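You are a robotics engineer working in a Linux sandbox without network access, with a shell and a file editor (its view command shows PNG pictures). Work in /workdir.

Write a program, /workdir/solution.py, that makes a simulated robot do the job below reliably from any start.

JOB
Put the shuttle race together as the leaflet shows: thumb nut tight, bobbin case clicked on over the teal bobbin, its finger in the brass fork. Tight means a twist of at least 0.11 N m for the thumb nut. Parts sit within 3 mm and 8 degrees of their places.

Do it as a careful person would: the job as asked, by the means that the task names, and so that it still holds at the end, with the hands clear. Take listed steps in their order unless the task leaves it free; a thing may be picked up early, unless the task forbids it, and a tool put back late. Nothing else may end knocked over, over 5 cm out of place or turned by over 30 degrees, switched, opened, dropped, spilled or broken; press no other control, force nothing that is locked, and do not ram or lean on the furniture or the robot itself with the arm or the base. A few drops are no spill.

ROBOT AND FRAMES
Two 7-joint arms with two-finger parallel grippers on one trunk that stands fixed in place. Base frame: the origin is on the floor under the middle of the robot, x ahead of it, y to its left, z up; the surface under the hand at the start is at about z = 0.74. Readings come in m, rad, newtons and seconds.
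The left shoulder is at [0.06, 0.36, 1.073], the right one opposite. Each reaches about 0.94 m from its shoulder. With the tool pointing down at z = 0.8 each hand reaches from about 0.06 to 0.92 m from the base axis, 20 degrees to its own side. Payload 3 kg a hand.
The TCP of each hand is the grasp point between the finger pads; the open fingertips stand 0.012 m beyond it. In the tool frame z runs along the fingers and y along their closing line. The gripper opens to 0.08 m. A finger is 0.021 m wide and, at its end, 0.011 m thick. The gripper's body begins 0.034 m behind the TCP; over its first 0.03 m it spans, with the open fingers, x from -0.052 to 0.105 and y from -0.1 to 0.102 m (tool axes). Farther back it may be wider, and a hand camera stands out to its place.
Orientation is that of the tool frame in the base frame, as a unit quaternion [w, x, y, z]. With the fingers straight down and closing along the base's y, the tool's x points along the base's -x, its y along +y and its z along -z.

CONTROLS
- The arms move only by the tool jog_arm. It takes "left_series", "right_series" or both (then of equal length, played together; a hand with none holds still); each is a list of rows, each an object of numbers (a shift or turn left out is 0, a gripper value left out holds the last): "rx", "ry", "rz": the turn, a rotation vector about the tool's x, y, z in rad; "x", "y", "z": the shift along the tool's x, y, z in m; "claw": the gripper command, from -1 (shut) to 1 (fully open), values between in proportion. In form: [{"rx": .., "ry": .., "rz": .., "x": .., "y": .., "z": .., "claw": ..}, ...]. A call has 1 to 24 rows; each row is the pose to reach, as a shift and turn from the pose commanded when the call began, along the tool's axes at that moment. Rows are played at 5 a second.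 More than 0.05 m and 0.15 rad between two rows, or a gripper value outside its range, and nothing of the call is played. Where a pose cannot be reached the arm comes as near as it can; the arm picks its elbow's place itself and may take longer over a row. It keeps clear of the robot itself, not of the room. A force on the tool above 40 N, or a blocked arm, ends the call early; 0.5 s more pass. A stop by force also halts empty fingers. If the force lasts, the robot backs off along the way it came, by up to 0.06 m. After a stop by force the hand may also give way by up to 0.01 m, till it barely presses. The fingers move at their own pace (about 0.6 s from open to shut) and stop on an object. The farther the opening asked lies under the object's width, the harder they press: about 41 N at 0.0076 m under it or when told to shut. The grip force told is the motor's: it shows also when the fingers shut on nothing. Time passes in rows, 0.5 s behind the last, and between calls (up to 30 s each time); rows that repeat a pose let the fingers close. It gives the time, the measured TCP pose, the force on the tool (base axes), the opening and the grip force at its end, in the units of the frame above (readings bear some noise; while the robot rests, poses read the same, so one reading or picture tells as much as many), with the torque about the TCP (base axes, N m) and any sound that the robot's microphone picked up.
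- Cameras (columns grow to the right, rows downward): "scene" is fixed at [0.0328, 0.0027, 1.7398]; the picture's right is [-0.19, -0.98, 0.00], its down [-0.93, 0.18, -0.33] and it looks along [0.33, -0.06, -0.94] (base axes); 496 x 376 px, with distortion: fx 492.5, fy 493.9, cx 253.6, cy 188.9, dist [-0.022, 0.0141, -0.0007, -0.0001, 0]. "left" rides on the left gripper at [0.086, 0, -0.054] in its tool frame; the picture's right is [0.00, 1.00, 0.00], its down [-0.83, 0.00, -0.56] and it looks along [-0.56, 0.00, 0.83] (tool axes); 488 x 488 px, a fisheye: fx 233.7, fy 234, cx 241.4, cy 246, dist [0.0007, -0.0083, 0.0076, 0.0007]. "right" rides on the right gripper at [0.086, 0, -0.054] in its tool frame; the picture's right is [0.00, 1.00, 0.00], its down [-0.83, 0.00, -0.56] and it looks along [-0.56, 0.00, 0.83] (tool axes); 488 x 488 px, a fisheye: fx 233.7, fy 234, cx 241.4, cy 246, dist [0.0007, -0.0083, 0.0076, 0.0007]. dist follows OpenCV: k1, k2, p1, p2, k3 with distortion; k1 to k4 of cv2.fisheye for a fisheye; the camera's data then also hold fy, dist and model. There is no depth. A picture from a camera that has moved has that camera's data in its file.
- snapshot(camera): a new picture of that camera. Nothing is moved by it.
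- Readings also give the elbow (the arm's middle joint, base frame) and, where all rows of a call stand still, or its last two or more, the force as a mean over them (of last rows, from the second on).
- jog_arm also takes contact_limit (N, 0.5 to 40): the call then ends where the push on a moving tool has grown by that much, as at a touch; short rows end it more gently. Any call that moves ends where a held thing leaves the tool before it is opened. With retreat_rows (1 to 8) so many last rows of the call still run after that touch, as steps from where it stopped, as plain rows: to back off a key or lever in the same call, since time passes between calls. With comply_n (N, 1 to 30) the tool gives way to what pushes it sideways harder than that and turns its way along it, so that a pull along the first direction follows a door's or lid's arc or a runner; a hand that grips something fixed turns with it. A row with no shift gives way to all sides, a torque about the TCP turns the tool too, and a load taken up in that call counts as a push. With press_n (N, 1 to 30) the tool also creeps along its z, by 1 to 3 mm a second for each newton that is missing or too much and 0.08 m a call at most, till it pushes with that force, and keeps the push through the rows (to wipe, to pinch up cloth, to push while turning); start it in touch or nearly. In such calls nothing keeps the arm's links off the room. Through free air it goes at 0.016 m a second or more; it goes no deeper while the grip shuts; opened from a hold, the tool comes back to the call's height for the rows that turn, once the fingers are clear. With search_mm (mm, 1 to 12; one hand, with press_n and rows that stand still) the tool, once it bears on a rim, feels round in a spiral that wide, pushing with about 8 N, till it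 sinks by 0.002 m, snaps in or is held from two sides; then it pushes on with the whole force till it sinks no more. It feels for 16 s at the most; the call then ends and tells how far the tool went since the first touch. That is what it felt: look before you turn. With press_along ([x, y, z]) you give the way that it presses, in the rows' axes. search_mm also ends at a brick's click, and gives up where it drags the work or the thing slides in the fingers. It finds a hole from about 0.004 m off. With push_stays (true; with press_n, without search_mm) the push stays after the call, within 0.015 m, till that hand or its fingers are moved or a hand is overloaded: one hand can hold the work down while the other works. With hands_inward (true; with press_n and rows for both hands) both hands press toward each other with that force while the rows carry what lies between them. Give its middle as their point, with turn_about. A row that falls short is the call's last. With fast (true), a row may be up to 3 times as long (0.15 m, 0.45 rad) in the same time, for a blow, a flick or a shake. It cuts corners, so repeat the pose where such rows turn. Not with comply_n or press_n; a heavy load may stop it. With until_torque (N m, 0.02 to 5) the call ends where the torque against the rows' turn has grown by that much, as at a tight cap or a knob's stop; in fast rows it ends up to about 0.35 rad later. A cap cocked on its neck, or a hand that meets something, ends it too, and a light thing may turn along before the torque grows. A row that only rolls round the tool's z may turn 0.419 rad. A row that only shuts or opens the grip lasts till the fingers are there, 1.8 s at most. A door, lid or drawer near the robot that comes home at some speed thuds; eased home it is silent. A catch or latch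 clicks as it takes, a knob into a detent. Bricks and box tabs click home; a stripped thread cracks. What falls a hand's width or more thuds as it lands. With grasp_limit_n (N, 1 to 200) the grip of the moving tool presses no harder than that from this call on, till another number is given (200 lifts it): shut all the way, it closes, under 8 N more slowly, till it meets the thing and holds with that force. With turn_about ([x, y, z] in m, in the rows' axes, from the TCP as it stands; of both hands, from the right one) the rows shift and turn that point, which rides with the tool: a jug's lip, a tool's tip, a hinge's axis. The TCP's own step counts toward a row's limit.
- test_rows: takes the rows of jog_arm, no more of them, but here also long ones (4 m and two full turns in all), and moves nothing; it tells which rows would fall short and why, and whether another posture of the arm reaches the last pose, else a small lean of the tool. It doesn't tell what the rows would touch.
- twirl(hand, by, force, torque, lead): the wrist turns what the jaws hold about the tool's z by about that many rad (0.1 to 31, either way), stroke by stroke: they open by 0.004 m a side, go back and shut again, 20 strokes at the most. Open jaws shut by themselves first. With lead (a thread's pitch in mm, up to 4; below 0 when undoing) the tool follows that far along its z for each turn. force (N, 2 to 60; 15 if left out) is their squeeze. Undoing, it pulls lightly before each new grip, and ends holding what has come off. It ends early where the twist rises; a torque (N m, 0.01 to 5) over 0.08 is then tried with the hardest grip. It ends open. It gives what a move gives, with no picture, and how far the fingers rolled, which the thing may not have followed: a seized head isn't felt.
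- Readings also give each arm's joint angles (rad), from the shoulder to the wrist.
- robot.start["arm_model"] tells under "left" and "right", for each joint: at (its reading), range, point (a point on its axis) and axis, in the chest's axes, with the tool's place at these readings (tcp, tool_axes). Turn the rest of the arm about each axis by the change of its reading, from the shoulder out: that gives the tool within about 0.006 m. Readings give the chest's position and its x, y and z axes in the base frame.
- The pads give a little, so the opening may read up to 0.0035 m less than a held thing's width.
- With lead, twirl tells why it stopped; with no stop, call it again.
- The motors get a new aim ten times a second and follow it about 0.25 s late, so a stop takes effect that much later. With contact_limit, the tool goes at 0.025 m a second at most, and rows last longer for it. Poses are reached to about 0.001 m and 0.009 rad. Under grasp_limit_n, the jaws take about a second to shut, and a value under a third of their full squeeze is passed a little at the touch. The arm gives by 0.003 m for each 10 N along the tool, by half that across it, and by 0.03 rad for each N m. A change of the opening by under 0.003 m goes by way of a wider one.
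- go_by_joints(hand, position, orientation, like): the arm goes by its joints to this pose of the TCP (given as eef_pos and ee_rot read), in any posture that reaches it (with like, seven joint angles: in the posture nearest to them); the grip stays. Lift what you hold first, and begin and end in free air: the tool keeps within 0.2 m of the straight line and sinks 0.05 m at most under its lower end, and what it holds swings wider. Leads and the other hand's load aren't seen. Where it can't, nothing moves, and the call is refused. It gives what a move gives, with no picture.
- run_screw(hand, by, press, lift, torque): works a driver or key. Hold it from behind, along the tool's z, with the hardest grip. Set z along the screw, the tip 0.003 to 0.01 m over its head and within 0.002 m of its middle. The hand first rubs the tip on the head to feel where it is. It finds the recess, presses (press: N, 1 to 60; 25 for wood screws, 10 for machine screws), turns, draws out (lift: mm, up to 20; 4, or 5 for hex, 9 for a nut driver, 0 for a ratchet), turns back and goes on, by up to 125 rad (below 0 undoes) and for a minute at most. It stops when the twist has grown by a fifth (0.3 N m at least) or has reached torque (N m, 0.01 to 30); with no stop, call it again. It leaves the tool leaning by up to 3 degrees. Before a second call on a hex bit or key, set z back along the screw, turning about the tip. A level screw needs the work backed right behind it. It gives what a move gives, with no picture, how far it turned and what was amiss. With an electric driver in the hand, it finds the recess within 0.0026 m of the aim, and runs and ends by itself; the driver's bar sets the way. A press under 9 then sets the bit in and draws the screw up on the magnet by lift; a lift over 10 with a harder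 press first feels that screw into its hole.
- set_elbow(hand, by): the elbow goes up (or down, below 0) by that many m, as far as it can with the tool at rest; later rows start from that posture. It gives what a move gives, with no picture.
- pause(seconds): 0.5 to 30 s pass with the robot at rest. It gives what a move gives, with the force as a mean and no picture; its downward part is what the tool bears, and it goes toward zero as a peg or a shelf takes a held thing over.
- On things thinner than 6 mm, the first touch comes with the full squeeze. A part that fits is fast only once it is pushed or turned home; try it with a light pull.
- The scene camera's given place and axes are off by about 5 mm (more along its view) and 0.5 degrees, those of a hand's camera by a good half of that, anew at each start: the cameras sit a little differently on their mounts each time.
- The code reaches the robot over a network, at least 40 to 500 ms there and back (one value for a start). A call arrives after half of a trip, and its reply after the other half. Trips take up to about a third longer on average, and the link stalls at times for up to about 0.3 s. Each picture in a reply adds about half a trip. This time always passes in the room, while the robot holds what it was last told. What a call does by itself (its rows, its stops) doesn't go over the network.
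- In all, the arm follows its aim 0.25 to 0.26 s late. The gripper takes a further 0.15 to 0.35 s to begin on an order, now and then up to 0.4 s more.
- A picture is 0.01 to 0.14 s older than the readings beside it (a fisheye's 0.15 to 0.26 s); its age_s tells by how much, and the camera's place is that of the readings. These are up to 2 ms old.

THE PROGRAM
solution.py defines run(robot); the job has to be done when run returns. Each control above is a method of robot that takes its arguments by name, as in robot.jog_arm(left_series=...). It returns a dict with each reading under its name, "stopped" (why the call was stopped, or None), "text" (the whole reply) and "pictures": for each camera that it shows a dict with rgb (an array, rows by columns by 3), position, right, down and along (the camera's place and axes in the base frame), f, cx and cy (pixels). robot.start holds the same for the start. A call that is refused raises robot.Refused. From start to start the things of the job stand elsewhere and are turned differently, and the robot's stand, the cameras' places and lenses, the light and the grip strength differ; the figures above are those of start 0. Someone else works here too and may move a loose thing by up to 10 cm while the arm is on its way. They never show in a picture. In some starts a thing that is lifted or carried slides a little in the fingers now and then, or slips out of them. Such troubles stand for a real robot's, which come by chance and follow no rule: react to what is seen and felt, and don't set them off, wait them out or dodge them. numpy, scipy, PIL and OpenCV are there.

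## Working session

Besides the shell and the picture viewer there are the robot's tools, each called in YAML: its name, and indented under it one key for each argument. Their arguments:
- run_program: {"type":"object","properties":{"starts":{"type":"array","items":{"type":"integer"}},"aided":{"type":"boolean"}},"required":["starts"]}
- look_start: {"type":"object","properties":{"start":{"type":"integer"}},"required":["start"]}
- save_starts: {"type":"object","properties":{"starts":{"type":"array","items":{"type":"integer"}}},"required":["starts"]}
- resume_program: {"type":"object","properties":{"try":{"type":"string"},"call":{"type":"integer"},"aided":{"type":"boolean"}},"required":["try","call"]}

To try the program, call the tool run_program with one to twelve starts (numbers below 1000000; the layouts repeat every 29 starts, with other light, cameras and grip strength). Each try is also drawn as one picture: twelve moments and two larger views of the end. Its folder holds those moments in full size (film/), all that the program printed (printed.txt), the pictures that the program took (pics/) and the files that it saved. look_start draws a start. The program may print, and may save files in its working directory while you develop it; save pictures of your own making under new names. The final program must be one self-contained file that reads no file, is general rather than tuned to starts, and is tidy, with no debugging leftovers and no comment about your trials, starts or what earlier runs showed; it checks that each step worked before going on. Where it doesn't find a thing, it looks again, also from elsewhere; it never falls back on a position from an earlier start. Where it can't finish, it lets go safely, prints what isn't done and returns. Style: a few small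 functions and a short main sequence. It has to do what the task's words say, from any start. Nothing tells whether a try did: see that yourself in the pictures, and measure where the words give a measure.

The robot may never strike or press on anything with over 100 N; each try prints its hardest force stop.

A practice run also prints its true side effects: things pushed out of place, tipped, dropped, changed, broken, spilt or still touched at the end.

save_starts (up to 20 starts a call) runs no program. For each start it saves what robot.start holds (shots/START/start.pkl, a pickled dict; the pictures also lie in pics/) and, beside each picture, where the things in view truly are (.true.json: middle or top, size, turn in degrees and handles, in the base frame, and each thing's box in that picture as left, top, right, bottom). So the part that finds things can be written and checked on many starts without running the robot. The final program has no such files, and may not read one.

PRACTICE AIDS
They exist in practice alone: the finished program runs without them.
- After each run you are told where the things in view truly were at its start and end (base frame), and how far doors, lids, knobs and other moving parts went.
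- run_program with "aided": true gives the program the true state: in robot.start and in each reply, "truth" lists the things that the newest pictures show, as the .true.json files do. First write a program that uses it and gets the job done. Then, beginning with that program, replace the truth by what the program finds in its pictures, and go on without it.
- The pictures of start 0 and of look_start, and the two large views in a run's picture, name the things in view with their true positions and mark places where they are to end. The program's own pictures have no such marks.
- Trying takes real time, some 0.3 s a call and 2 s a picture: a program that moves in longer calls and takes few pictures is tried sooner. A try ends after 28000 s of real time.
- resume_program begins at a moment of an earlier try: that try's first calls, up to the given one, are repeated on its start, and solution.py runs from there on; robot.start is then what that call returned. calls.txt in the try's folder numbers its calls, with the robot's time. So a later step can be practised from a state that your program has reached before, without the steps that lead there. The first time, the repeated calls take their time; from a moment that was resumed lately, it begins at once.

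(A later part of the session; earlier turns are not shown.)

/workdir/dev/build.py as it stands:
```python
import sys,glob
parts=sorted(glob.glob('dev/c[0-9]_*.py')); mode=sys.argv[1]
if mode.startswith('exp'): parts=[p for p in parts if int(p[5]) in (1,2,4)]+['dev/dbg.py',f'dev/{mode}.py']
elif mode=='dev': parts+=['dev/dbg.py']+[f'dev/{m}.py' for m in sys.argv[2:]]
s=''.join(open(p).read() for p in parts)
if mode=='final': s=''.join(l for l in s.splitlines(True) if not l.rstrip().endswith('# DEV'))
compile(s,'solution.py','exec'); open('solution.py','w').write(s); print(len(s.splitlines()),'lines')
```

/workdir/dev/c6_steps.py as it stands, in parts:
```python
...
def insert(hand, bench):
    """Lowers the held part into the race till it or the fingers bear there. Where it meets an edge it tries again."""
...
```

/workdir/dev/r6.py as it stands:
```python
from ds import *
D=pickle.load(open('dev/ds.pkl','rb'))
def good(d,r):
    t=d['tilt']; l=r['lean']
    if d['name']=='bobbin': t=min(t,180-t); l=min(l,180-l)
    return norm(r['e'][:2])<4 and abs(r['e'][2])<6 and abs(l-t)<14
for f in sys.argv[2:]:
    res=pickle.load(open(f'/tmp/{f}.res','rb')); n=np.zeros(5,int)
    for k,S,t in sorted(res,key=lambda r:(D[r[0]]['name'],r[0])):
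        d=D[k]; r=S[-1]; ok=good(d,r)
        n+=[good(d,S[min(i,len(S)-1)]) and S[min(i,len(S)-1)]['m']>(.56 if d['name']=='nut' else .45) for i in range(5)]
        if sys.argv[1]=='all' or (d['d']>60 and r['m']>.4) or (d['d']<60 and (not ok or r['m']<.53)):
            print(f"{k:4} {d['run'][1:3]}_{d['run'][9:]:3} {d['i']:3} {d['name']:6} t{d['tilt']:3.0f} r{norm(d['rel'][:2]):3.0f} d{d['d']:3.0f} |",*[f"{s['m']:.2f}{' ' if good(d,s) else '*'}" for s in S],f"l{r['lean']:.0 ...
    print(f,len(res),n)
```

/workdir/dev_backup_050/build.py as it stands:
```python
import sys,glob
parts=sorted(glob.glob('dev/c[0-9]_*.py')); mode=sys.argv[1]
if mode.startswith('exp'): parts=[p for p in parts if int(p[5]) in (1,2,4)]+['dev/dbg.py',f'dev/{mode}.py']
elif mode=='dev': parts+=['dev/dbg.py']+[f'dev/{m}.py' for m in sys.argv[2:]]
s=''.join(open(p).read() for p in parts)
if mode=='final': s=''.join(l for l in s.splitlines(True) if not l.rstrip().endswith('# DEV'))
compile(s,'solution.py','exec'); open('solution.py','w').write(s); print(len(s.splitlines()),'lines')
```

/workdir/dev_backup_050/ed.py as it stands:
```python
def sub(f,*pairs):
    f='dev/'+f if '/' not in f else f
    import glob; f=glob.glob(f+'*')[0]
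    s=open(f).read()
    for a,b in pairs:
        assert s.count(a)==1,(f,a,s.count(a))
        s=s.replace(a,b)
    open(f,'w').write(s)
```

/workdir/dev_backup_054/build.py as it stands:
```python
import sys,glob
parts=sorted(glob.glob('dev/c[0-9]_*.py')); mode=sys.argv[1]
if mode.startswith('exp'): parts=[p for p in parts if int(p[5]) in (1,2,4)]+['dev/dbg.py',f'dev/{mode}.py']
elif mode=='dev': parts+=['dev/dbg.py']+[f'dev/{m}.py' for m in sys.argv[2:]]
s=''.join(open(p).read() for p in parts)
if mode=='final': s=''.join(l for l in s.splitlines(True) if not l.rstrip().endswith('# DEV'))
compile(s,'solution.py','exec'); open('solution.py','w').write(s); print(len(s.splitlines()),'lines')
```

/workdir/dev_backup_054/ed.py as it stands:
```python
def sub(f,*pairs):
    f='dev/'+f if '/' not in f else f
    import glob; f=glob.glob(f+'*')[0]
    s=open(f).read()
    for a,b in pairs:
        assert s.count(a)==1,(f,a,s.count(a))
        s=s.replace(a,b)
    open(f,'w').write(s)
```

```bash
cd /workdir; python3 dev/r6.py some r2; for i in $(seq 1 57); do grep -q done /tmp/h2.log && break; sleep 10; done; cat /tmp/h2.log
```

```text
 167 44_28   69 nut    t  0 r462 d621 | 0.33* 0.45* 0.49* 0.50* 0.51* l87 e619.0,741.4 c0.25 seat219 7s
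 172 44_28   79 nut    t  0 r462 d622 | 0.38* 0.43* 0.46* 0.46* 0.46* l88 e618.9,739.5 c0.26 seat218 7s
 219 44_28  213 nut    t  0 r462 d616 | 0.33* 0.44* 0.46* 0.46* 0.46* l85 e618.0,741.8 c0.27 seat219 7s
 259 44_28  335 nut    t  0 r462 d614 | 0.39* 0.43* 0.44* 0.44* 0.44* l80 e618.4,743.1 c0.26 seat226 7s
 263 44_28  343 nut    t  0 r462 d648 | 0.37* 0.45* 0.48* 0.48* 0.48* l89 e648.4,745.0 c0.25 seat328 7s
 274 44_28  381 nut    t  0 r462 d646 | 0.34* 0.52* 0.54* 0.54* 0.54* l87 e648.5,743.6 c0.23 seat328 7s
 287 44_28  418 nut    t  0 r462 d648 | 0.36* 0.51* 0.53* 0.53* 0.53* l88 e648.3,744.0 c0.24 seat327 7s
 289 44_28  430 nut    t  0 r462 d644 | 0.38* 0.51* 0.53* 0.54* 0.54* l87 e648.9,742.9 c0.23 seat328 7s
 293 44_28  438 nut    t  0 r462 d622 | 0.34* 0.40* 0.43* 0.47* 0.50* l90 e618.0,740.4 c0.27 seat222 7s
 298 44_28  456 nut    t  0 r462 d612 | 0.34* 0.41* 0.41* 0.42* 0.42* l97 e614.0,740.6 c0.27 seat225 7s
 316 44_28  508 nut    t  0 r462 d611 | 0.35* 0.40* 0.41* 0.41* 0.41* l87 e619.6,739.2 c0.26 seat221 7s
 324 44_28  532 nut    t  0 r462 d613 | 0.33* 0.38* 0.39* 0.40* 0.40* l99 e613.3,744.4 c0.27 seat223 7s
 408 45_28   48 nut    t  0 r207 d402 | 0.33* 0.49* 0.52* 0.52* 0.52* l95 e395.7,1.3 c0.26 seat218 7s
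 664 49_5    63 nut    t  0 r  0 d284 | 0.33* 0.45* 0.46* 0.46* 0.46* l89 e283.6,-22.2 c0.27 seat319 7s
1028 53_119  91 nut    t 90 r130 d229 | 0.32* 0.40* 0.45* 0.46* 0.46* l96 e225.7,0.6 c0.26 seat358 7s
1121 53_122  63 nut    t 90 r 76 d380 | 0.36* 0.45* 0.45* 0.46* 0.46* l85 e375.9,-2.1 c0.23 seat364 7s
1123 53_122  67 nut    t 90 r 76 d470 | 0.24* 0.44* 0.46* 0.47* 0.47* l93 e477.2,0.9 c0.38 seat447 7s
1146 53_123  64 nut    t 90 r321 d600 | 0.33* 0.44* 0.50* 0.50* 0.50* l87 e604.3,-1.6 c0.26 seat292 7s
r2 278 [177 177 177 177 177]
```

```bash
cd /workdir; python3 - <<'E'
import sys; sys.path.insert(0,'dev')
from ed import sub
sub('c5',("support + 0.3 * colour - unlikely + 0.1 * in_seat + 0.08 * few_edges, T","support + (0.42 if few_edges else 0.3) * colour + 0.1 * in_seat - unlikely, T"),("(0.56 if name","(0.53 if name"))
E
for i in $(seq 1 57); do grep -q done /tmp/h2.log && break; sleep 10; done; python3 dev/r6.py some h2; python3 dev/build.py dev exp56
```

```text
1044 53_120  60 bobbin t  0 r  0 d  0 | 0.51  0.51  0.51  0.51  0.51  l0 e0.1,-0.6 c0.08 seat0 9s
1316 54_2    59 bobbin t  0 r 36 d  4 | 0.51  0.51  0.52  0.53  0.53  l1 e0.5,0.4 c0.02 seat37 7s
1351 54_20   49 bobbin t 90 r 73 d  2 | 0.29* 0.48  0.49  0.50  0.50  l92 e0.5,-1.4 c0.44 seat73 7s
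1352 54_20   51 bobbin t 90 r 73 d  7 | 0.30* 0.49  0.50  0.50  0.50  l88 e0.2,-1.7 c0.43 seat74 7s
1383 54_24   72 bobbin t  0 r  1 d  1 | 0.51  0.51  0.51  0.51  0.51  l0 e0.4,-0.6 c-0.04 seat1 8s
  53 43_93   54 case   t 90 r142 d  5 | 0.33* 0.53* 0.54* 0.54* 0.54* l88 e6.0,8.3 c0.58 seat141 15s
1364 54_20   90 case   t 90 r 77 d  5 | 0.31* 0.31* 0.31* 0.31* 0.31* l0 e50.1,-1.0 c0.61 seat61 15s
1365 54_20   92 case   t 90 r 77 d  5 | 0.30* 0.30* 0.32* 0.37* 0.37* l12 e48.5,-13.1 c0.66 seat61 14s
1366 54_20   94 case   t 90 r 77 d  7 | 0.29* 0.45* 0.45* 0.51  0.51  l90 e0.5,-0.6 c0.50 seat77 15s
1367 54_20   96 case   t 90 r 77 d 10 | 0.30* 0.31* 0.35* 0.38* 0.38* l16 e36.8,-10.8 c0.65 seat58 15s
1430 54_5   103 case   t  0 r 53 d  9 | 0.62* l2 e11.6,0.9 c0.49 seat50 1s
1465 54_9   120 case   t131 r 57 d  1 | 0.36* 0.39* 0.39* 0.39* 0.39* l83 e8.1,2.8 c0.55 seat66 16s
 741 51_17   28 hook   t 31 r392 d  8 | 0.44  0.52* 0.54* 0.54* 0.54* l150 e5.9,-11.0 c0.31 seat391 14s
 796 51_8    22 hook   t 40 r 79 d 17 | 0.30* 0.40* 0.52  0.52  0.52  l43 e0.5,-0.3 c0.55 seat71 15s
1223 54_1    39 hook   t 32 r 71 d  6 | 0.29  0.41  0.48  0.48  0.48  l32 e0.3,0.4 c0.30 seat68 15s
1224 54_1    41 hook   t 32 r 71 d  5 | 0.31  0.43  0.49  0.49  0.49  l32 e0.2,0.1 c0.31 seat68 15s
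1225 54_1    43 hook   t 32 r 71 d  5 | 0.28* 0.42  0.44  0.46  0.50  l32 e0.3,0.6 c0.32 seat67 15s
1255 54_13   25 hook   t 25 r 41 d  5 | 0.24  0.51  0.52  0.52  0.52  l28 e0.6,-1.1 c0.44 seat35 15s
h2 110 [ 20  82  98 103 103]
1345 lines
```

run_program:
  starts: [1,5,13,20]
  aided: true

```text
start 1: the program ran to its end; ended at 944 s after 482 calls; force stops 0; side effects: none; picture: runs/056_start1/film.png
truly, at the start (base frame, m): shuttle race middle [0.605, -0.077, 0.761], turned -8.0 degrees; shuttle hook middle [0.647, -0.209, 0.749], turned -94.0 degrees; teal bobbin middle [0.606, -0.385, 0.746], turned -108.0 degrees; race ring middle [0.49, 0.071, 0.746], turned -139.0 degrees; thumb nut middle [0.635, -0.319, 0.748], turned -35.0 degrees; bobbin case middle [0.511, -0.334, 0.755], turned 46.0 degrees; leaflet middle [0.813, -0.154, 0.873], turned -99.0 degrees; shuttle parts tray middle [0.525, -0.26, 0.747], turned -90.0 degrees; yellow t-shirt middle [0.756, 0.299, 0.777]; green long-sleeved top middle [0.753, -0.503, 0.769]
truly, at the end (base frame, m): shuttle race middle [0.605, -0.077, 0.761], turned -9.0 degrees; shuttle hook middle [0.606, -0.073, 0.771], turned -11.0 degrees; race ring middle [0.605, -0.077, 0.774], turned -9.0 degrees; thumb nut middle [0.642, -0.082, 0.786], turned 4.0 degrees; bobbin case middle [0.606, -0.071, 0.773], turned -8.0 degrees; leaflet middle [0.813, -0.154, 0.873], turned -99.0 degrees; shuttle parts tray middle [0.525, -0.258, 0.747], turned -90.0 degrees; yellow t-shirt middle [0.756, 0.299, 0.777]; green long-sleeved top middle [0.753, -0.503, 0.769]
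Looking again: the nut did not come up.

start 5: the program ran to its end; ended at 838 s after 331 calls; force stops 0; side effects: none; picture: runs/056_start5/film.png
truly, at the start (base frame, m): shuttle race middle [0.421, 0.14, 0.761], turned -153.0 degrees; shuttle hook middle [0.589, -0.216, 0.749], turned 126.0 degrees; teal bobbin middle [0.527, -0.339, 0.746], turned -35.0 degrees; race ring middle [0.545, -0.122, 0.759], turned 151.0 degrees; thumb nut middle [0.352, -0.036, 0.748], turned -69.0 degrees; bobbin case middle [0.571, 0.13, 0.749], turned -43.0 degrees; yellow t-shirt middle [0.706, 0.35, 0.777]; shuttle parts tray middle [0.475, -0.21, 0.747], turned -90.0 degrees; leaflet middle [0.744, -0.084, 0.873], turned -92.0 degrees; green long-sleeved top middle [0.703, -0.453, 0.769]
truly, at the end (base frame, m): shuttle race middle [0.421, 0.14, 0.761], turned -153.0 degrees; shuttle hook middle [0.496, 0.036, 0.757], turned -71.0 degrees; teal bobbin middle [0.527, -0.339, 0.746], turned -35.0 degrees; race ring middle [0.545, -0.122, 0.759], turned 151.0 degrees; thumb nut middle [0.352, -0.036, 0.748], turned -69.0 degrees; bobbin case middle [0.571, 0.13, 0.749], turned -43.0 degrees; shuttle parts tray middle [0.475, -0.21, 0.747], turned -90.0 degrees; leaflet middle [0.744, -0.084, 0.873], turned -92.0 degrees; yellow t-shirt middle [0.706, 0.35, 0.777]

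start 13: the program ran to its end; ended at 842 s after 305 calls; force stops 0; side effects: none; picture: runs/056_start13/film.png
truly, at the start (base frame, m): shuttle race middle [0.574, 0.116, 0.761], turned -81.0 degrees; shuttle hook middle [0.352, -0.352, 0.749], turned 121.0 degrees; teal bobbin middle [0.549, -0.307, 0.752], turned -119.0 degrees; race ring middle [0.348, -0.075, 0.746], turned -8.0 degrees; thumb nut middle [0.611, -0.287, 0.748], turned 179.0 degrees; bobbin case middle [0.465, -0.26, 0.755], turned -131.0 degrees; green long-sleeved top middle [0.703, -0.453, 0.769]; leaflet middle [0.745, -0.078, 0.873], turned -90.0 degrees; yellow t-shirt middle [0.706, 0.35, 0.777]; shuttle parts tray middle [0.475, -0.21, 0.747], turned -90.0 degrees
truly, at the end (base frame, m): shuttle race middle [0.574, 0.116, 0.761], turned -81.0 degrees; shuttle hook middle [0.458, 0.034, 0.749], turned -3.0 degrees; teal bobbin middle [0.549, -0.307, 0.752], turned -119.0 degrees; race ring middle [0.348, -0.075, 0.746], turned -8.0 degrees; thumb nut middle [0.623, -0.259, 0.748], turned 179.0 degrees; bobbin case middle [0.465, -0.26, 0.755], turned -131.0 degrees; yellow t-shirt middle [0.706, 0.35, 0.777]; leaflet middle [0.745, -0.078, 0.873], turned -90.0 degrees; shuttle parts tray middle [0.475, -0.21, 0.747], turned -90.0 degrees

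start 20: the program ran to its end; ended at 1626 s after 879 calls; force stops 0; side effects: none; picture: runs/056_start20/film.png
truly, at the start (base frame, m): shuttle race middle [0.477, 0.112, 0.761], turned 99.0 degrees; shuttle hook middle [0.548, -0.144, 0.749], turned -12.0 degrees; teal bobbin middle [0.315, -0.093, 0.746], turned 18.0 degrees; race ring middle [0.455, -0.038, 0.76], turned 68.0 degrees; thumb nut middle [0.47, -0.178, 0.754], turned 87.0 degrees; bobbin case middle [0.3, -0.041, 0.749], turned -164.0 degrees; leaflet middle [0.707, 0.05, 0.873], turned -85.0 degrees; green long-sleeved top middle [0.653, -0.353, 0.769]; yellow t-shirt middle [0.656, 0.45, 0.777]; shuttle parts tray middle [0.432, -0.108, 0.747], turned -93.0 degrees
truly, at the end (base frame, m): shuttle race middle [0.477, 0.112, 0.761], turned 99.0 degrees; shuttle hook middle [0.475, 0.112, 0.771], turned 99.0 degrees; teal bobbin middle [0.478, 0.112, 0.77], turned 43.0 degrees; race ring middle [0.477, 0.112, 0.774], turned 100.0 degrees; thumb nut middle [0.471, 0.148, 0.786], turned -178.0 degrees; bobbin case middle [0.442, 0.253, 0.749], turned -112.0 degrees; shuttle parts tray middle [0.432, -0.109, 0.747], turned -93.0 degrees; leaflet middle [0.748, 0.051, 0.873], turned -93.0 degrees; green long-sleeved top middle [0.653, -0.353, 0.769]
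Looking again: stopped in row 24 (left hand): the held thing left the tool; the commanded pose is now the measured one.
Looking again: stopped in row 4 (left hand): the held thing left the tool; the commanded pose is now the measured one.
Looking again: the nut did not come up.
Looking again: the case is no longer there.
Looking again: the case is no longer there.
Looking again: the hand did not get where it was sent.
Looking again: the hand did not get where it was sent.
Looking again: the hand did not get where it was sent.
Looking again: the hand did not get where it was sent.
Looking again: the hand did not get where it was sent.
Looking again: the hand did not get where it was sent.
Looking again: the hand did not get where it was sent.
Looking again: the hand did not get where it was sent.
Looking again: the hand did not get where it was sent.
Looking again: the hand did not get where it was sent.
Looking again: the hand did not get where it was sent.
Looking again: the hand did not get where it was sent.
Looking again: the hand did not get where it was sent.
Looking again: the hand did not get where it was sent.
Looking again: the hand did not get where it was sent.
Looking again: the hand did not get where it was sent.
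```

```bash
cd /workdir; for s in 1 5 13; do echo "== $s"; grep -E "DROP|RESULT|inspect|turn up|PRINT|gripped|jog" runs/056_start$s/log.txt | cut -c1-215; done
```

```text
== 1
[18 c71 150s] inspect right hook [(0.75, 0)] [ 0.6  0.   0.  -0.2  0.   0. ]
[20 c80 167s] gripped hook short 0.6 width 27.7 28.2 10.1
[21 c88 187s] DROP hook edge -28 ('true', array([-15.6,  49.6,   0. ,  15. ]), 0)
[23 c95 196s] inspect right hook [(0.71, 0)] [ 0.8  0.6 -0.   2.1  0.   0. ]
[25 c105 212s] gripped hook short 0.0 width 27.7 28.2 8.3
[26 c114 228s] DROP hook table 52 ('true', array([33. , 69.4,  0. , 47. ]), 0)
[28 c122 238s] inspect right hook [(0.84, 0)] [0.6 0.9 0.  2.9 0.  0. ]
[30 c131 255s] gripped hook short 1.1 width 16.8 17.4 8.2
[35 c161 302s] inspect right hook [(0.66, 0)] [ 0.2  0.7 -0.   2.2  0.   0. ]
[35 c161 302s] RESULT hook True 9 ('true', array([ 0.4, -0.6, 22. , -2. ]), 0)
[37 c168 313s] inspect right bobbin [(0.77, 0)] [ 0.5 -0.1  0.   0.   0.   0. ]
[39 c178 331s] gripped bobbin short 0.4 width 19.2 20.2 8.1
[40 c186 358s] DROP bobbin table 52 ('true', array([-127.9,  -24. ,   -3. ,   40. ]), 90)
[42 c192 366s] inspect right bobbin [(0.35, 0), (0.59, 90), (0.59, 90), (0.6, 90), (0.6, 90)] [-3.4  4.8 11.1 -0.  90.  90. ]
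[44 c200 382s] inspect right bobbin [(0.58, 90), (0.58, 90), (0.6, 91), (0.6, 91), (0.6, 91)] [ 2.7 -4.2 11.6  0.  90.8 90. ]
[44 c200 382s] turn up bobbin 17.99 [ -1.08   9.04  11.68  98.83 109.4  -34.78] 20.7 10.78 tilts 52.0 28.0
[46 c209 405s] gripped bobbin short -0.02 width 19.9 20.7 8.6
[48 c222 431s] inspect right bobbin [(0.87, 0)] [  0.6   0.7   0.    0.    0.  170. ]
[50 c232 446s] gripped bobbin short 0.6 width 20.1 20.2 8.9
[53 c248 474s] inspect right bobbin [(0.63, 0)] [  0.3   0.7  -0.3   0.    0.  180. ]
[53 c248 474s] RESULT bobbin True 13 ('true', array([  1. ,   0.1,  24. , -83. ]), 180)
[55 c256 486s] inspect right ring [(0.99, 0)] [ 0.4  0.3  0.  -0.4  0.   0. ]
[57 c266 505s] gripped ring short -0.2 width 53.3 53.8 8.8
[58 c274 526s] DROP ring tray 22.5 ('true', array([ -77.7,  -93.7,    4. , -156. ]), 9)
[60 c281 534s] inspect right ring [(0.82, 8)] [ 0.3  1.   6.4 -0.5  8.4  9. ]
[62 c291 552s] gripped ring short 0.29 width 53.3 53.8 10.1
[65 c307 581s] inspect right ring [(0.98, 0)] [-0.1  0.5 -0.  -0.4  0.   0. ]
[65 c307 581s] RESULT ring True 7 ('true', array([ 0.,  0., 28., -0.]), 0)
[67 c315 595s] inspect right nut [(0.85, 2)] [ 0.1  0.6 -0.8  0.   2.4  0. ]
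[69 c325 614s] gripped nut short -0.56 width 19.5 19.4 9.9
[70 c332 637s] DROP nut table 52 ('true', array([-152.5,   -7.3,   -5. ,   46. ]), 73)
[72 c339 646s] inspect right nut [(0.48, 6), (0.58, 94), (0.62, 98), (0.62, 98), (0.62, 98)] [-6.1 -2.2 16.6  0.  97.6 73. ]
[72 c339 646s] turn up nut 10.43 [ -0.03   7.23  13.98  83.96 -84.12  58.3 ] 19.61 17.55 tilts 28.0 52.0
[74 c349 671s] gripped nut short 0.0 width 15.6 19.61 20.5
[74 c351 674s] PRINT Looking again: the nut did not come up.
[76 c360 684s] inspect right nut [(0.58, 92), (0.7, 94), (0.73, 87), (0.74, 87), (0.74, 87)] [ 4.4 -6.1 13.3  0.  87.  90. ]
[76 c360 684s] turn up nut 8.7 [  1.34   6.55  15.25 119.19  96.83 -37.63] 19.92 7.05 tilts 52.0 28.0
[78 c371 711s] gripped nut short 1.13 width 19.4 19.92 8.7
[80 c383 734s] inspect right nut [(0.85, 0)] [ 0.5 -0.  -0.  -0.   0.   0. ]
[82 c393 751s] gripped nut short 0.7 width 19.1 19.4 10.3
[85 c410 782s] inspect right nut [(0.71, 2)] [ 0.3 -0.2 -0.3 -0.   2.1  0. ]
[85 c410 782s] RESULT nut True 15 ('true', array([37.3,  0.8, 38. , 13. ]), 0)
[87 c417 792s] inspect right case [(0.76, 1)] [-0.2 -0.6  0.4 -0.8  1.1  0. ]
[89 c426 809s] gripped case short 0.35 width 24.2 24.6 8.7
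[90 c433 831s] DROP case top -28 ('true', array([ -6.3,   6.3,  32. , -25. ]), 13)
[92 c442 842s] inspect right case [(0.58, 14), (0.7, 12), (0.73, 14), (0.73, 14), (0.73, 14)] [ 2.6 -1.2  4.5 -0.3 14.  13. ]
[94 c451 876s] gripped case short -0.06 width 23.9 24.6 8.4
[97 c467 900s] inspect right case [(0.59, 0), (0.59, 0), (0.69, 0), (0.7, 0), (0.7, 0)] [ 0.3 -0.3  0.8 -0.6  0.2  0. ]
[100 c482 943s] inspect right case [(0.64, 0)] [ 0.5  0.  -0.3 -0.5  0.   0. ]
[100 c482 943s] RESULT case True 10 ('true', array([ 0.2,  0.3, 24. ,  1. ]), 0)
== 5
[18 c70 132s] inspect right hook [(0.92, 0)] [0.3 0.1 0.  1.9 0.  0. ]
[20 c79 148s] gripped hook short 0.5 width 16.6 17.4 14.8
[21 c88 175s] DROP hook top 52 ('true', array([  7.4,  22.6,  28. , 132. ]), 0)
[23 c95 183s] inspect right hook [(0.51, 1), (0.51, 1), (0.51, 0), (0.51, 1), (0.52, 1)] [-0.2 -0.1 -0.  -2.6  0.6  0. ]
[25 c102 207s] inspect right hook [(0.57, 1), (0.58, 0), (0.58, 1), (0.58, 1), (0.58, 1)] [ 0.  -0.2  0.6  1.5  0.5  0. ]
[27 c113 239s] gripped hook short -0.18 width 16.5 17.4 14.5
[28 c121 253s] DROP hook table 52 ('true', array([-15.9, 126.2,   0. ,  82. ]), 90)
[30 c128 260s] inspect right hook [(0.28, 0), (0.3, 118), (0.32, 122), (0.32, 118), (0.33, 120)] [  4.4   1.4  22.7 163.  120.4  90. ]
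[32 c136 283s] inspect right hook [(0.34, 117), (0.34, 117), (0.37, 113), (0.38, 113), (0.39, 113)] [  2.5   0.1  20.  171.6 112.9  90. ]
[35 c146 309s] inspect right hook [(0.18, 173), (0.2, 164), (0.23, 162), (0.23, 162), (0.23, 162), (-0.87, 162)] [  53.7 -162.2   22.7 -106.4  162.1   90. ]
[37 c153 332s] inspect right hook [(0.31, 0), (0.31, 176), (0.31, 165), (0.31, 165), (0.31, 165), (-0.67, 165)] [ 76.2  90.3  16.  124.5 164.7  90. ]
[39 c161 355s] inspect right hook [(0.2, 0), (0.26, 157), (0.26, 154), (0.28, 159), (0.28, 157)] [-72.7 101.9  37.5  42.9 156.9  90. ]
[41 c169 380s] inspect right hook [(0.05, 0), (0.05, 0), (0.06, 8), (0.08, 3), (0.08, 14)] [  93.6 -252.6    8.1  116.9   14.    90. ]
[43 c179 413s] inspect left hook [(0.25, 173), (0.27, 15), (0.28, 109), (0.29, 109), (0.3, 107)] [181.1  89.5  19.7  28.8 107.   90. ]
[45 c185 435s] inspect left hook [(0.27, 2), (0.27, 2), (0.27, 159), (0.28, 160), (0.29, 157)] [-71.3 106.8  39.9 -47.2 157.   90. ]
[55 c220 508s] inspect right hook [(0.21, 0), (0.21, 0), (0.21, 27), (0.23, 24), (0.23, 24), (-0.85, 24)] [  50.1 -154.6   14.7  -48.3   23.8   90. ]
[57 c226 532s] inspect right hook [(0.28, 0), (0.29, 166), (0.3, 167), (0.3, 164), (0.31, 168), (-0.67, 168)] [ 76.2  90.6  17.2 133.5 168.4  90. ]
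[59 c232 552s] inspect right hook [(0.22, 0), (0.22, 0), (0.22, 0), (0.22, 0), (0.22, 0)] [-3.3  5.1 -0.  13.2  0.  90. ]
[61 c240 575s] inspect right hook [(0.19, 0), (0.27, 162), (0.28, 162), (0.29, 162), (0.29, 162)] [-70.9 102.5  34.5 106.7 162.4  90. ]
[63 c250 609s] inspect left hook [(0.22, 166), (0.23, 173), (0.27, 168), (0.27, 168), (0.28, 166)] [ 181.2   52.6   22.3 -151.4  166.2   90. ]
[65 c258 634s] inspect left hook [(0.21, 0), (0.23, 168), (0.28, 166), (0.28, 166), (0.28, 166)] [-69.7 105.5  31.5 108.4 165.7  90. ]
[75 c297 712s] inspect right hook [(0.21, 0), (0.21, 25), (0.21, 25), (0.21, 24), (0.21, 25), (-0.86, 25)] [  50.3 -154.3   14.2  -46.7   24.7   90. ]
[77 c303 736s] inspect right hook [(0.31, 7), (0.31, 7), (0.33, 7), (0.33, 12), (0.33, 12), (-0.67, 12)] [ 74.8  94.2  -5.9 113.9  12.   90. ]
[79 c315 774s] inspect left hook [(0.24, 178), (0.25, 175), (0.27, 179), (0.27, 178), (0.27, 178)] [180.5  49.   18.4 165.7 178.3  90. ]
[81 c322 798s] inspect left hook [(0.21, 0), (0.21, 0), (0.23, 11), (0.23, 21), (0.23, 21)] [-74.5 105.7  15.7  99.7  20.6  90. ]
[83 c330 823s] inspect left hook [(0.25, 0), (0.36, 115), (0.36, 115), (0.37, 110), (0.37, 110)] [   1.7    0.7   22.5 -175.   109.8   90. ]
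[83 c331 838s] RESULT hook False 55 ('true', array([-15.9, 126.2,   0. ,  82. ]), 90)
== 13
[18 c69 140s] inspect left hook [(0.69, 0)] [-0.2  0.4 -0.   1.3  0.   0. ]
[20 c78 155s] gripped hook short 0.7 width 16.7 17.4 15.7
[21 c86 180s] DROP hook table 52 ('true', array([  66.5, -128.2,  -16. ,   78. ]), 128)
[23 c94 189s] inspect left hook [(0.21, 0), (0.28, 119), (0.36, 118), (0.38, 117), (0.39, 117)] [  2.1   1.1  36.5 172.3 117.2 128. ]
[25 c101 212s] inspect left hook [(0.13, 0), (0.13, 0), (0.13, 0), (0.13, 0), (0.13, 0)] [   3.7    5.9   16.  -175.4    0.   128. ]
[28 c113 241s] inspect left hook [(0.21, 7), (0.21, 7), (0.21, 7), (0.21, 7), (0.21, 7)] [115.9  85.9  40.1 103.3   7.1 128. ]
[30 c120 264s] inspect left hook [(0.15, 0), (0.16, 173), (0.2, 172), (0.2, 172), (0.21, 172)] [115.9  91.7  56.3 -95.8 172.4 128. ]
[32 c127 288s] inspect left hook [(0.16, 0), (0.16, 0), (0.16, 18), (0.22, 23), (0.23, 23)] [112.7  88.3  31.7  98.5  22.6 128. ]
[34 c135 316s] inspect left hook [(0.01, 0), (0.02, 6), (0.03, 4), (0.04, 8), (0.04, 12)] [-123.2 -384.8   14.   127.    12.5  128. ]
[36 c143 346s] inspect right hook [(0.27, 0), (0.27, 21), (0.27, 23), (0.29, 5), (0.29, 11), (-0.84, 11)] [  97.5 -336.    18.   146.5   11.3  128. ]
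[38 c150 367s] inspect right hook [(0.33, 0), (0.33, 0), (0.33, 0), (0.34, 8), (0.36, 15), (-0.62, 15)] [   4.  -286.9   19.1  -81.5   15.1  128. ]
[40 c159 403s] inspect left hook [(0.25, 8), (0.25, 8), (0.26, 16), (0.27, 15), (0.27, 15)] [204.7  83.3  22.8 -46.4  15.3 128. ]
[42 c166 427s] inspect left hook [(0.2, 8), (0.2, 8), (0.2, 8), (0.2, 8), (0.2, 8)] [116.   85.7  40.6 104.    8.  128. ]
[52 c201 504s] inspect right hook [(0.27, 0), (0.27, 0), (0.29, 11), (0.3, 12), (0.3, 13), (-0.83, 13)] [  97.3 -336.    18.   133.3   12.8  128. ]
[54 c208 525s] inspect right hook [(0.32, 0), (0.32, 0), (0.32, 0), (0.32, 0), (0.32, 0), (-0.65, 0)] [   5.5 -286.1   21.2   68.2    0.   128. ]
[56 c216 552s] inspect right hook [(0.21, 2), (0.21, 2), (0.21, 2), (0.21, 2), (0.21, 2)] [115.8  86.2  39.4 100.2   1.5 128. ]
[58 c223 576s] inspect right hook [(0.25, 0), (0.25, 0), (0.25, 0), (0.25, 0), (0.25, 0)] [  0.   14.5  16.  147.6   0.  128. ]
[60 c231 605s] inspect right hook [(0.26, 17), (0.26, 15), (0.27, 20), (0.27, 20), (0.28, 22)] [ 210.1 -296.1   23.8  138.9   21.5  128. ]
[62 c238 632s] inspect right hook [(0.18, 168), (0.24, 170), (0.24, 170), (0.24, 170), (0.24, 170)] [117.2  85.4  50.8   8.5 170.2 128. ]
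[72 c274 713s] inspect right hook [(0.25, 0), (0.25, 0), (0.26, 6), (0.3, 25), (0.32, 23), (-0.81, 23)] [  97.8 -336.4   10.3 -123.4   22.9  128. ]
[74 c280 734s] inspect right hook [(0.3, 0), (0.31, 169), (0.34, 168), (0.34, 168), (0.34, 168), (-0.62, 168)] [   3.6 -285.    40.4  132.1  167.5  128. ]
[76 c287 759s] inspect right hook [(0.21, 3), (0.21, 169), (0.22, 169), (0.22, 169), (0.22, 169)] [117.2  86.   52.   12.4 169.1 128. ]
[78 c297 798s] inspect left hook [(0.26, 11), (0.26, 11), (0.26, 10), (0.26, 10), (0.26, 10)] [204.8  83.   21.5 -39.   10.3 128. ]
[80 c304 825s] inspect left hook [(0.17, 0), (0.17, 0), (0.17, 18), (0.17, 18), (0.17, 18)] [136.5 134.7  32.8 131.3  18.3 128. ]
[80 c305 842s] RESULT hook False 59 ('true', array([  66.5, -128.2,  -16. ,   78. ]), 128)
```

```bash
cd /workdir; for s in 20; do echo "== $s"; grep -E "DROP|RESULT|inspect|turn up|PRINT|jog|unwind" runs/056_start$s/log.txt | cut -c1-235 | head -75; done
```

```text
== 20
[18 c64 125s] inspect left hook [(0.79, 0)] [-0.4  0.7 -0.   1.   0.   0. ]
[21 c82 166s] DROP hook table 52 ('true', array([ 70.3, 135.1,  -4. , -90. ]), 169)
[23 c89 173s] inspect left hook [(-0.03, 122), (-0.01, 13), (-0.01, 14), (-0.01, 27), (-0.01, 15)] [  21.9  -64.9    8.4 -144.2   14.7  169. ]
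[26 c104 210s] inspect right hook [(0.74, 167)] [ -0.5   5.4  21.9   3.2 167.5 169. ]
[26 c104 210s] turn up hook 34.59 [  0.19   5.33  -3.47 -47.41  51.77  75.13] 41.96 87.49 tilts 52.0 28.0
[30 c127 251s] inspect right hook [(0.44, 91), (0.44, 91), (0.46, 91), (0.46, 91), (0.46, 91)] [ 2.7 -4.  21.6 -0.2 90.8 90. ]
[30 c127 251s] turn up hook 12.95 [  -0.11    1.35   12.5  -105.37  104.45   37.12] 42.02 10.82 tilts 52.0 28.0
[34 c151 303s] inspect right hook [(0.75, 0)] [-0.2  0.5  0.  -0.5  0.   0. ]
[40 c185 355s] inspect right hook [(0.56, 0), (0.56, 0), (0.56, 0), (0.56, 0), (0.56, 0)] [-0.3  0.1 -0.   1.6  0.   0. ]
[40 c185 355s] RESULT hook True 19 ('true', array([-0.5, -0.6, 22. ,  0. ]), 0)
[42 c192 380s] inspect right bobbin [(0.78, 4)] [ 1.1  0.9  2.  -0.   3.8  0. ]
[43 c196 387s] PRINT the bobbin is no longer there
[45 c203 394s] inspect right bobbin [(0.68, 0)] [ 0.7  1.   0.  -0.   0.   0. ]
[48 c224 442s] DROP bobbin top 40 ('true', array([ 40.7,  46.2,   0. , -56. ]), 180)
[50 c231 451s] inspect left bobbin [(0.79, 0)] [ -0.   -0.2  -0.   -0.    0.  180. ]
[55 c259 492s] inspect left bobbin [(0.67, 0)] [ -0.1   0.1  -0.3   0.    0.  180. ]
[55 c259 492s] RESULT bobbin True 7 ('true', array([ -0.2,  -1. ,  24. , -56. ]), 180)
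[57 c267 502s] inspect left ring [(0.85, 16)] [ 2.1  0.   8.3  0.6 15.7 16. ]
[60 c284 536s] DROP ring top 0.0 ('true', array([  -4.4,  -40.8,   -6. , -124. ]), 31)
[62 c290 543s] inspect left ring [(0.36, 24), (0.51, 30), (0.82, 31), (0.82, 31), (0.82, 31)] [-2.6  0.1 26.2  0.7 30.6 31. ]
[62 c290 543s] turn up ring 16.68 [   7.24    3.37    7.24 -151.72  -33.52  -68.51] 54.08 3.4 tilts 18.0 52.0
[64 c302 590s]   jog stopped in row 24 (left hand): the held thing left the tool; the commanded pose is now the measured one [-7.04 -0.87  6.44 -2.03 -0.64  2.43] {'contact_limit': 8} at [464.7  202.2  823.     6.82  39.97 -18.69] [-0.
[64 c302 590s] PRINT Looking again: stopped in row 24 (left hand): the held thing left the tool; the commanded pose is now the measured one.
[66 c312 601s] inspect left ring [(0.91, 13)] [ 0.4 -0.8 11.4  0.4 12.8 13. ]
[71 c339 648s] inspect left ring [(1.01, 0)] [ 0.1  0.5 -0.  -0.2  0.   0. ]
[71 c339 648s] RESULT ring True 11 ('true', array([-1. ,  0.2, 28. ,  1. ]), 0)
[73 c347 661s] inspect left nut [(0.76, 2)] [-1.2 -0.2 -1.9 -0.   2.2  0. ]
[75 c359 688s]   jog stopped in row 12 (left hand): the held thing left the tool; the commanded pose is now the measured one [-28.45  77.08  -2.32  13.75 -13.11 -19.89] {'contact_limit': 8} at [ 506.     -1.9   779.4    35.26    9.45 -
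[75 c359 688s] PRINT stopped in row 12 (left hand): the held thing left the tool; the commanded pose is now the measured one
[77 c368 699s] inspect left nut [(0.54, 6), (0.58, 50), (0.76, 61), (0.77, 60), (0.77, 61)] [-4.1 -5.7 10.8  0.  60.5 63. ]
[79 c376 714s] inspect left nut [(0.7, 60)] [-4.2 -5.4 11.   0.  60.  63. ]
[79 c376 714s] turn up nut 8.67 [   0.49    2.52   17.31   88.19 -108.39   37.48] 19.92 5.95 tilts 14.0 52.0
[83 c399 755s] inspect left nut [(0.8, 4)] [-0.1  0.5 -0.7 -0.   4.   0. ]
[85 c410 775s]   jog stopped in row 4 (left hand): the held thing left the tool; the commanded pose is now the measured one [-10.64 -89.    15.48  -1.92   2.09  14.56] {'contact_limit': 8} at [391.3  107.7  793.5    3.14   0.5  -84.47]
[85 c410 775s] PRINT Looking again: stopped in row 4 (left hand): the held thing left the tool; the commanded pose is now the measured one.
[87 c419 785s] inspect left nut [(0.48, 9), (0.56, 93), (0.56, 93), (0.56, 93), (0.56, 93)] [-4.6 -1.6 13.9  0.  92.8 73. ]
[89 c426 800s] inspect left nut [(0.51, 0), (0.65, 97), (0.66, 96), (0.66, 96), (0.66, 96)] [ 7.4  1.  16.9 -0.  96.  73. ]
[89 c426 800s] turn up nut 10.53 [ -0.39   7.16  14.17  87.65 -83.44  59.08] 19.75 15.97 tilts 28.0 52.0
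[90 c432 820s]   jog stopped in row 3 (left hand): the held thing left the tool; the commanded pose is now the measured one [ 0.35 -0.53  0.45 -0.06 -0.05  0.01] {} at [371.6   86.2  757.     1.27 -28.03   4.86] [-0.5, 0.9, -0.5]
[91 c438 826s] PRINT Looking again: the nut did not come up.
[93 c446 836s] inspect left nut [(0.56, 84), (0.74, 90), (0.74, 90), (0.74, 90), (0.74, 90)] [-1.5  8.1 15.6 -0.  89.5 90. ]
[93 c446 836s] turn up nut 13.56 [ -0.76   7.37  14.95  89.73  98.94 -45.25] 19.85 25.53 tilts 36.0 28.0
[97 c469 882s] inspect left nut [(0.89, 2)] [ 0.8  0.2 -1.2 -0.   1.5  0. ]
[102 c495 925s] inspect left nut [(0.66, 2)] [ 0.6  0.4 -0.  -0.   1.7  0. ]
[102 c495 925s] RESULT nut True 25 ('true', array([36.5,  0.3, 38. , 83. ]), 0)
[104 c502 935s] inspect left case [(0.72, 0)] [ 0.2 -0.1 -0.  -0.2  0.   0. ]
[107 c520 974s] DROP case edge 0 ('true', array([  49.6, -121.1,   -3. ,  -70. ]), 90)
[109 c527 982s] inspect left case [(0.19, 0), (0.22, 87), (0.26, 87), (0.27, 86), (0.27, 86)] [-95.2  -6.4  27.3 152.6  85.8  90. ]
[112 c539 1013s] inspect left case [(0.37, 0), (0.37, 0), (0.37, 0), (0.37, 0), (0.37, 0)] [-111.9  -66.4   26.7   73.2    0.    90. ]
[114 c546 1037s] inspect left case [(0.3, 0), (0.3, 0), (0.32, 3), (0.36, 11), (0.36, 11)] [-108.   -68.2   26.6   57.    11.1   90. ]
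[116 c553 1060s] inspect left case [(0.37, 0), (0.37, 0), (0.37, 0), (0.37, 0), (0.37, 0)] [-112.3  -66.9   26.7   72.5    0.    90. ]
[118 c560 1087s] inspect left case [(0.33, 8), (0.59, 89), (0.6, 86), (0.66, 89), (0.66, 89)] [-12.2   9.7  15.1  -3.7  89.3  90. ]
[118 c560 1087s] turn up case 1258.37 [-10.75   2.54  -0.41 148.31 -17.22  87.9 ] 24.99 9.31 tilts 28.0 52.0
[119 c565 1115s] PRINT Looking again: the case is no longer there.
[121 c575 1132s] inspect left case [(0.32, 0), (0.62, 89), (0.63, 89), (0.63, 89), (0.63, 89)] [-5.9  0.4 21.2  0.4 89.4 90. ]
[121 c575 1132s] turn up case 2169.66 [ -9.87  -4.91  -0.42 -14.62  61.43  24.04] 24.82 89.38 tilts 28.0 28.0
[125 c598 1194s] inspect left case [(0.44, 90), (0.45, 90), (0.45, 90), (0.45, 90), (0.45, 90)] [-5.7  1.6 21.7 -1.4 90.  90. ]
[128 c609 1222s] inspect left case [(0.18, 0), (0.18, 0), (0.2, 107), (0.2, 107), (0.2, 107)] [   1.7 -101.5   54.6 -116.7  106.9   90. ]
[130 c617 1246s] inspect left case [(0.22, 0), (0.3, 40), (0.32, 30), (0.4, 25), (0.57, 24)] [  31.9 -154.2   24.7  134.1   24.    90. ]
[132 c623 1269s] inspect left case [(0.4, 24), (0.4, 24), (0.4, 24), (0.44, 29), (0.46, 29)] [  27.9 -153.8   24.9   86.7   29.2   90. ]
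[133 c627 1290s] PRINT Looking again: the case is no longer there.
[135 c635 1300s] inspect left case [(0.38, 0), (0.38, 0), (0.38, 0), (0.38, 0), (0.38, 0)] [  35.9 -146.1   32.7 -101.6    0.    90. ]
[138 c645 1327s] inspect left case [(0.31, 0), (0.57, 90), (0.58, 90), (0.58, 90), (0.58, 90)] [-5.7  1.5 21.4 -1.5 90.4 90. ]
[138 c645 1327s] turn up case 15.24 [ -6.59  -2.99   5.41 -27.27 123.23  14.01] 24.89 26.4 tilts 36.0 28.0
[142 c667 1379s] inspect left case [(0.58, 0), (0.58, 0), (0.58, 0), (0.58, 0), (0.58, 0)] [-0.1  0.4  0.   0.9  0.   0. ]
[142 c669 1400s]   jog  [  1.77  -6.07 -25.1    0.    -0.73  56.38] {} at [436.8  249.3  809.1    0.12  -0.7  -37.45] [0.7, -0.3, 0.9]
[142 c669 1400s] PRINT Looking again: the hand did not get where it was sent.
[142 c671 1402s]   jog  [ 1.38 -0.06 24.18  0.32 -0.47 -0.  ] {} at [435.6  250.1  814.9   -0.35  -1.05 -37.45] [0.0, 0.2, 0.0]
[142 c674 1406s]   jog  [53.51 -3.75 -2.6  -0.48 -1.29 -2.58] {} at [442.8  245.3  813.6   -0.    -1.4  -37.92] [-0.7, 0.5, -1.0]
[142 c676 1408s]   jog  [ -9.86  -4.62 122.4   -0.75  -2.04  -2.58] {} at [441.   245.7  823.6   -0.    -2.22 -37.92] [-0.9, -0.3, -0.3]
[142 c679 1411s]   jog  [257.89 135.25 -11.    -1.28  -2.13 -35.77] {} at [413.   173.7  822.    -0.47  -2.48 -47.79] [0.1, -0.7, -0.8]
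[142 c681 1414s]   jog  [ 312.85 -239.29   -9.7    -2.42   -1.79  -61.67] {} at [415.7  163.3  820.7   -0.12  -2.96 -49.94] [-1.1, 0.1, -0.2]
[142 c684 1417s]   jog  [292.38 111.03  -9.1   -1.86  -2.87 -33.15] {} at [409.4  143.   820.1   -0.59  -3.44 -52.24] [-0.7, 0.9, -0.2]
[142 c686 1419s]   jog  [ 270.19 -218.17   -7.6    -2.47   -2.72  -56.57] {} at [411.8  133.3  818.6   -0.83  -3.57 -54.14] [-0.3, -0.2, -0.1]
[142 c688 1421s]   jog  [114.91 -40.79  -6.6   -0.9   -3.41  -1.53] {} at [415.5  130.6  817.6   -0.83  -3.57 -54.14] [0.3, -0.3, 0.1]
```

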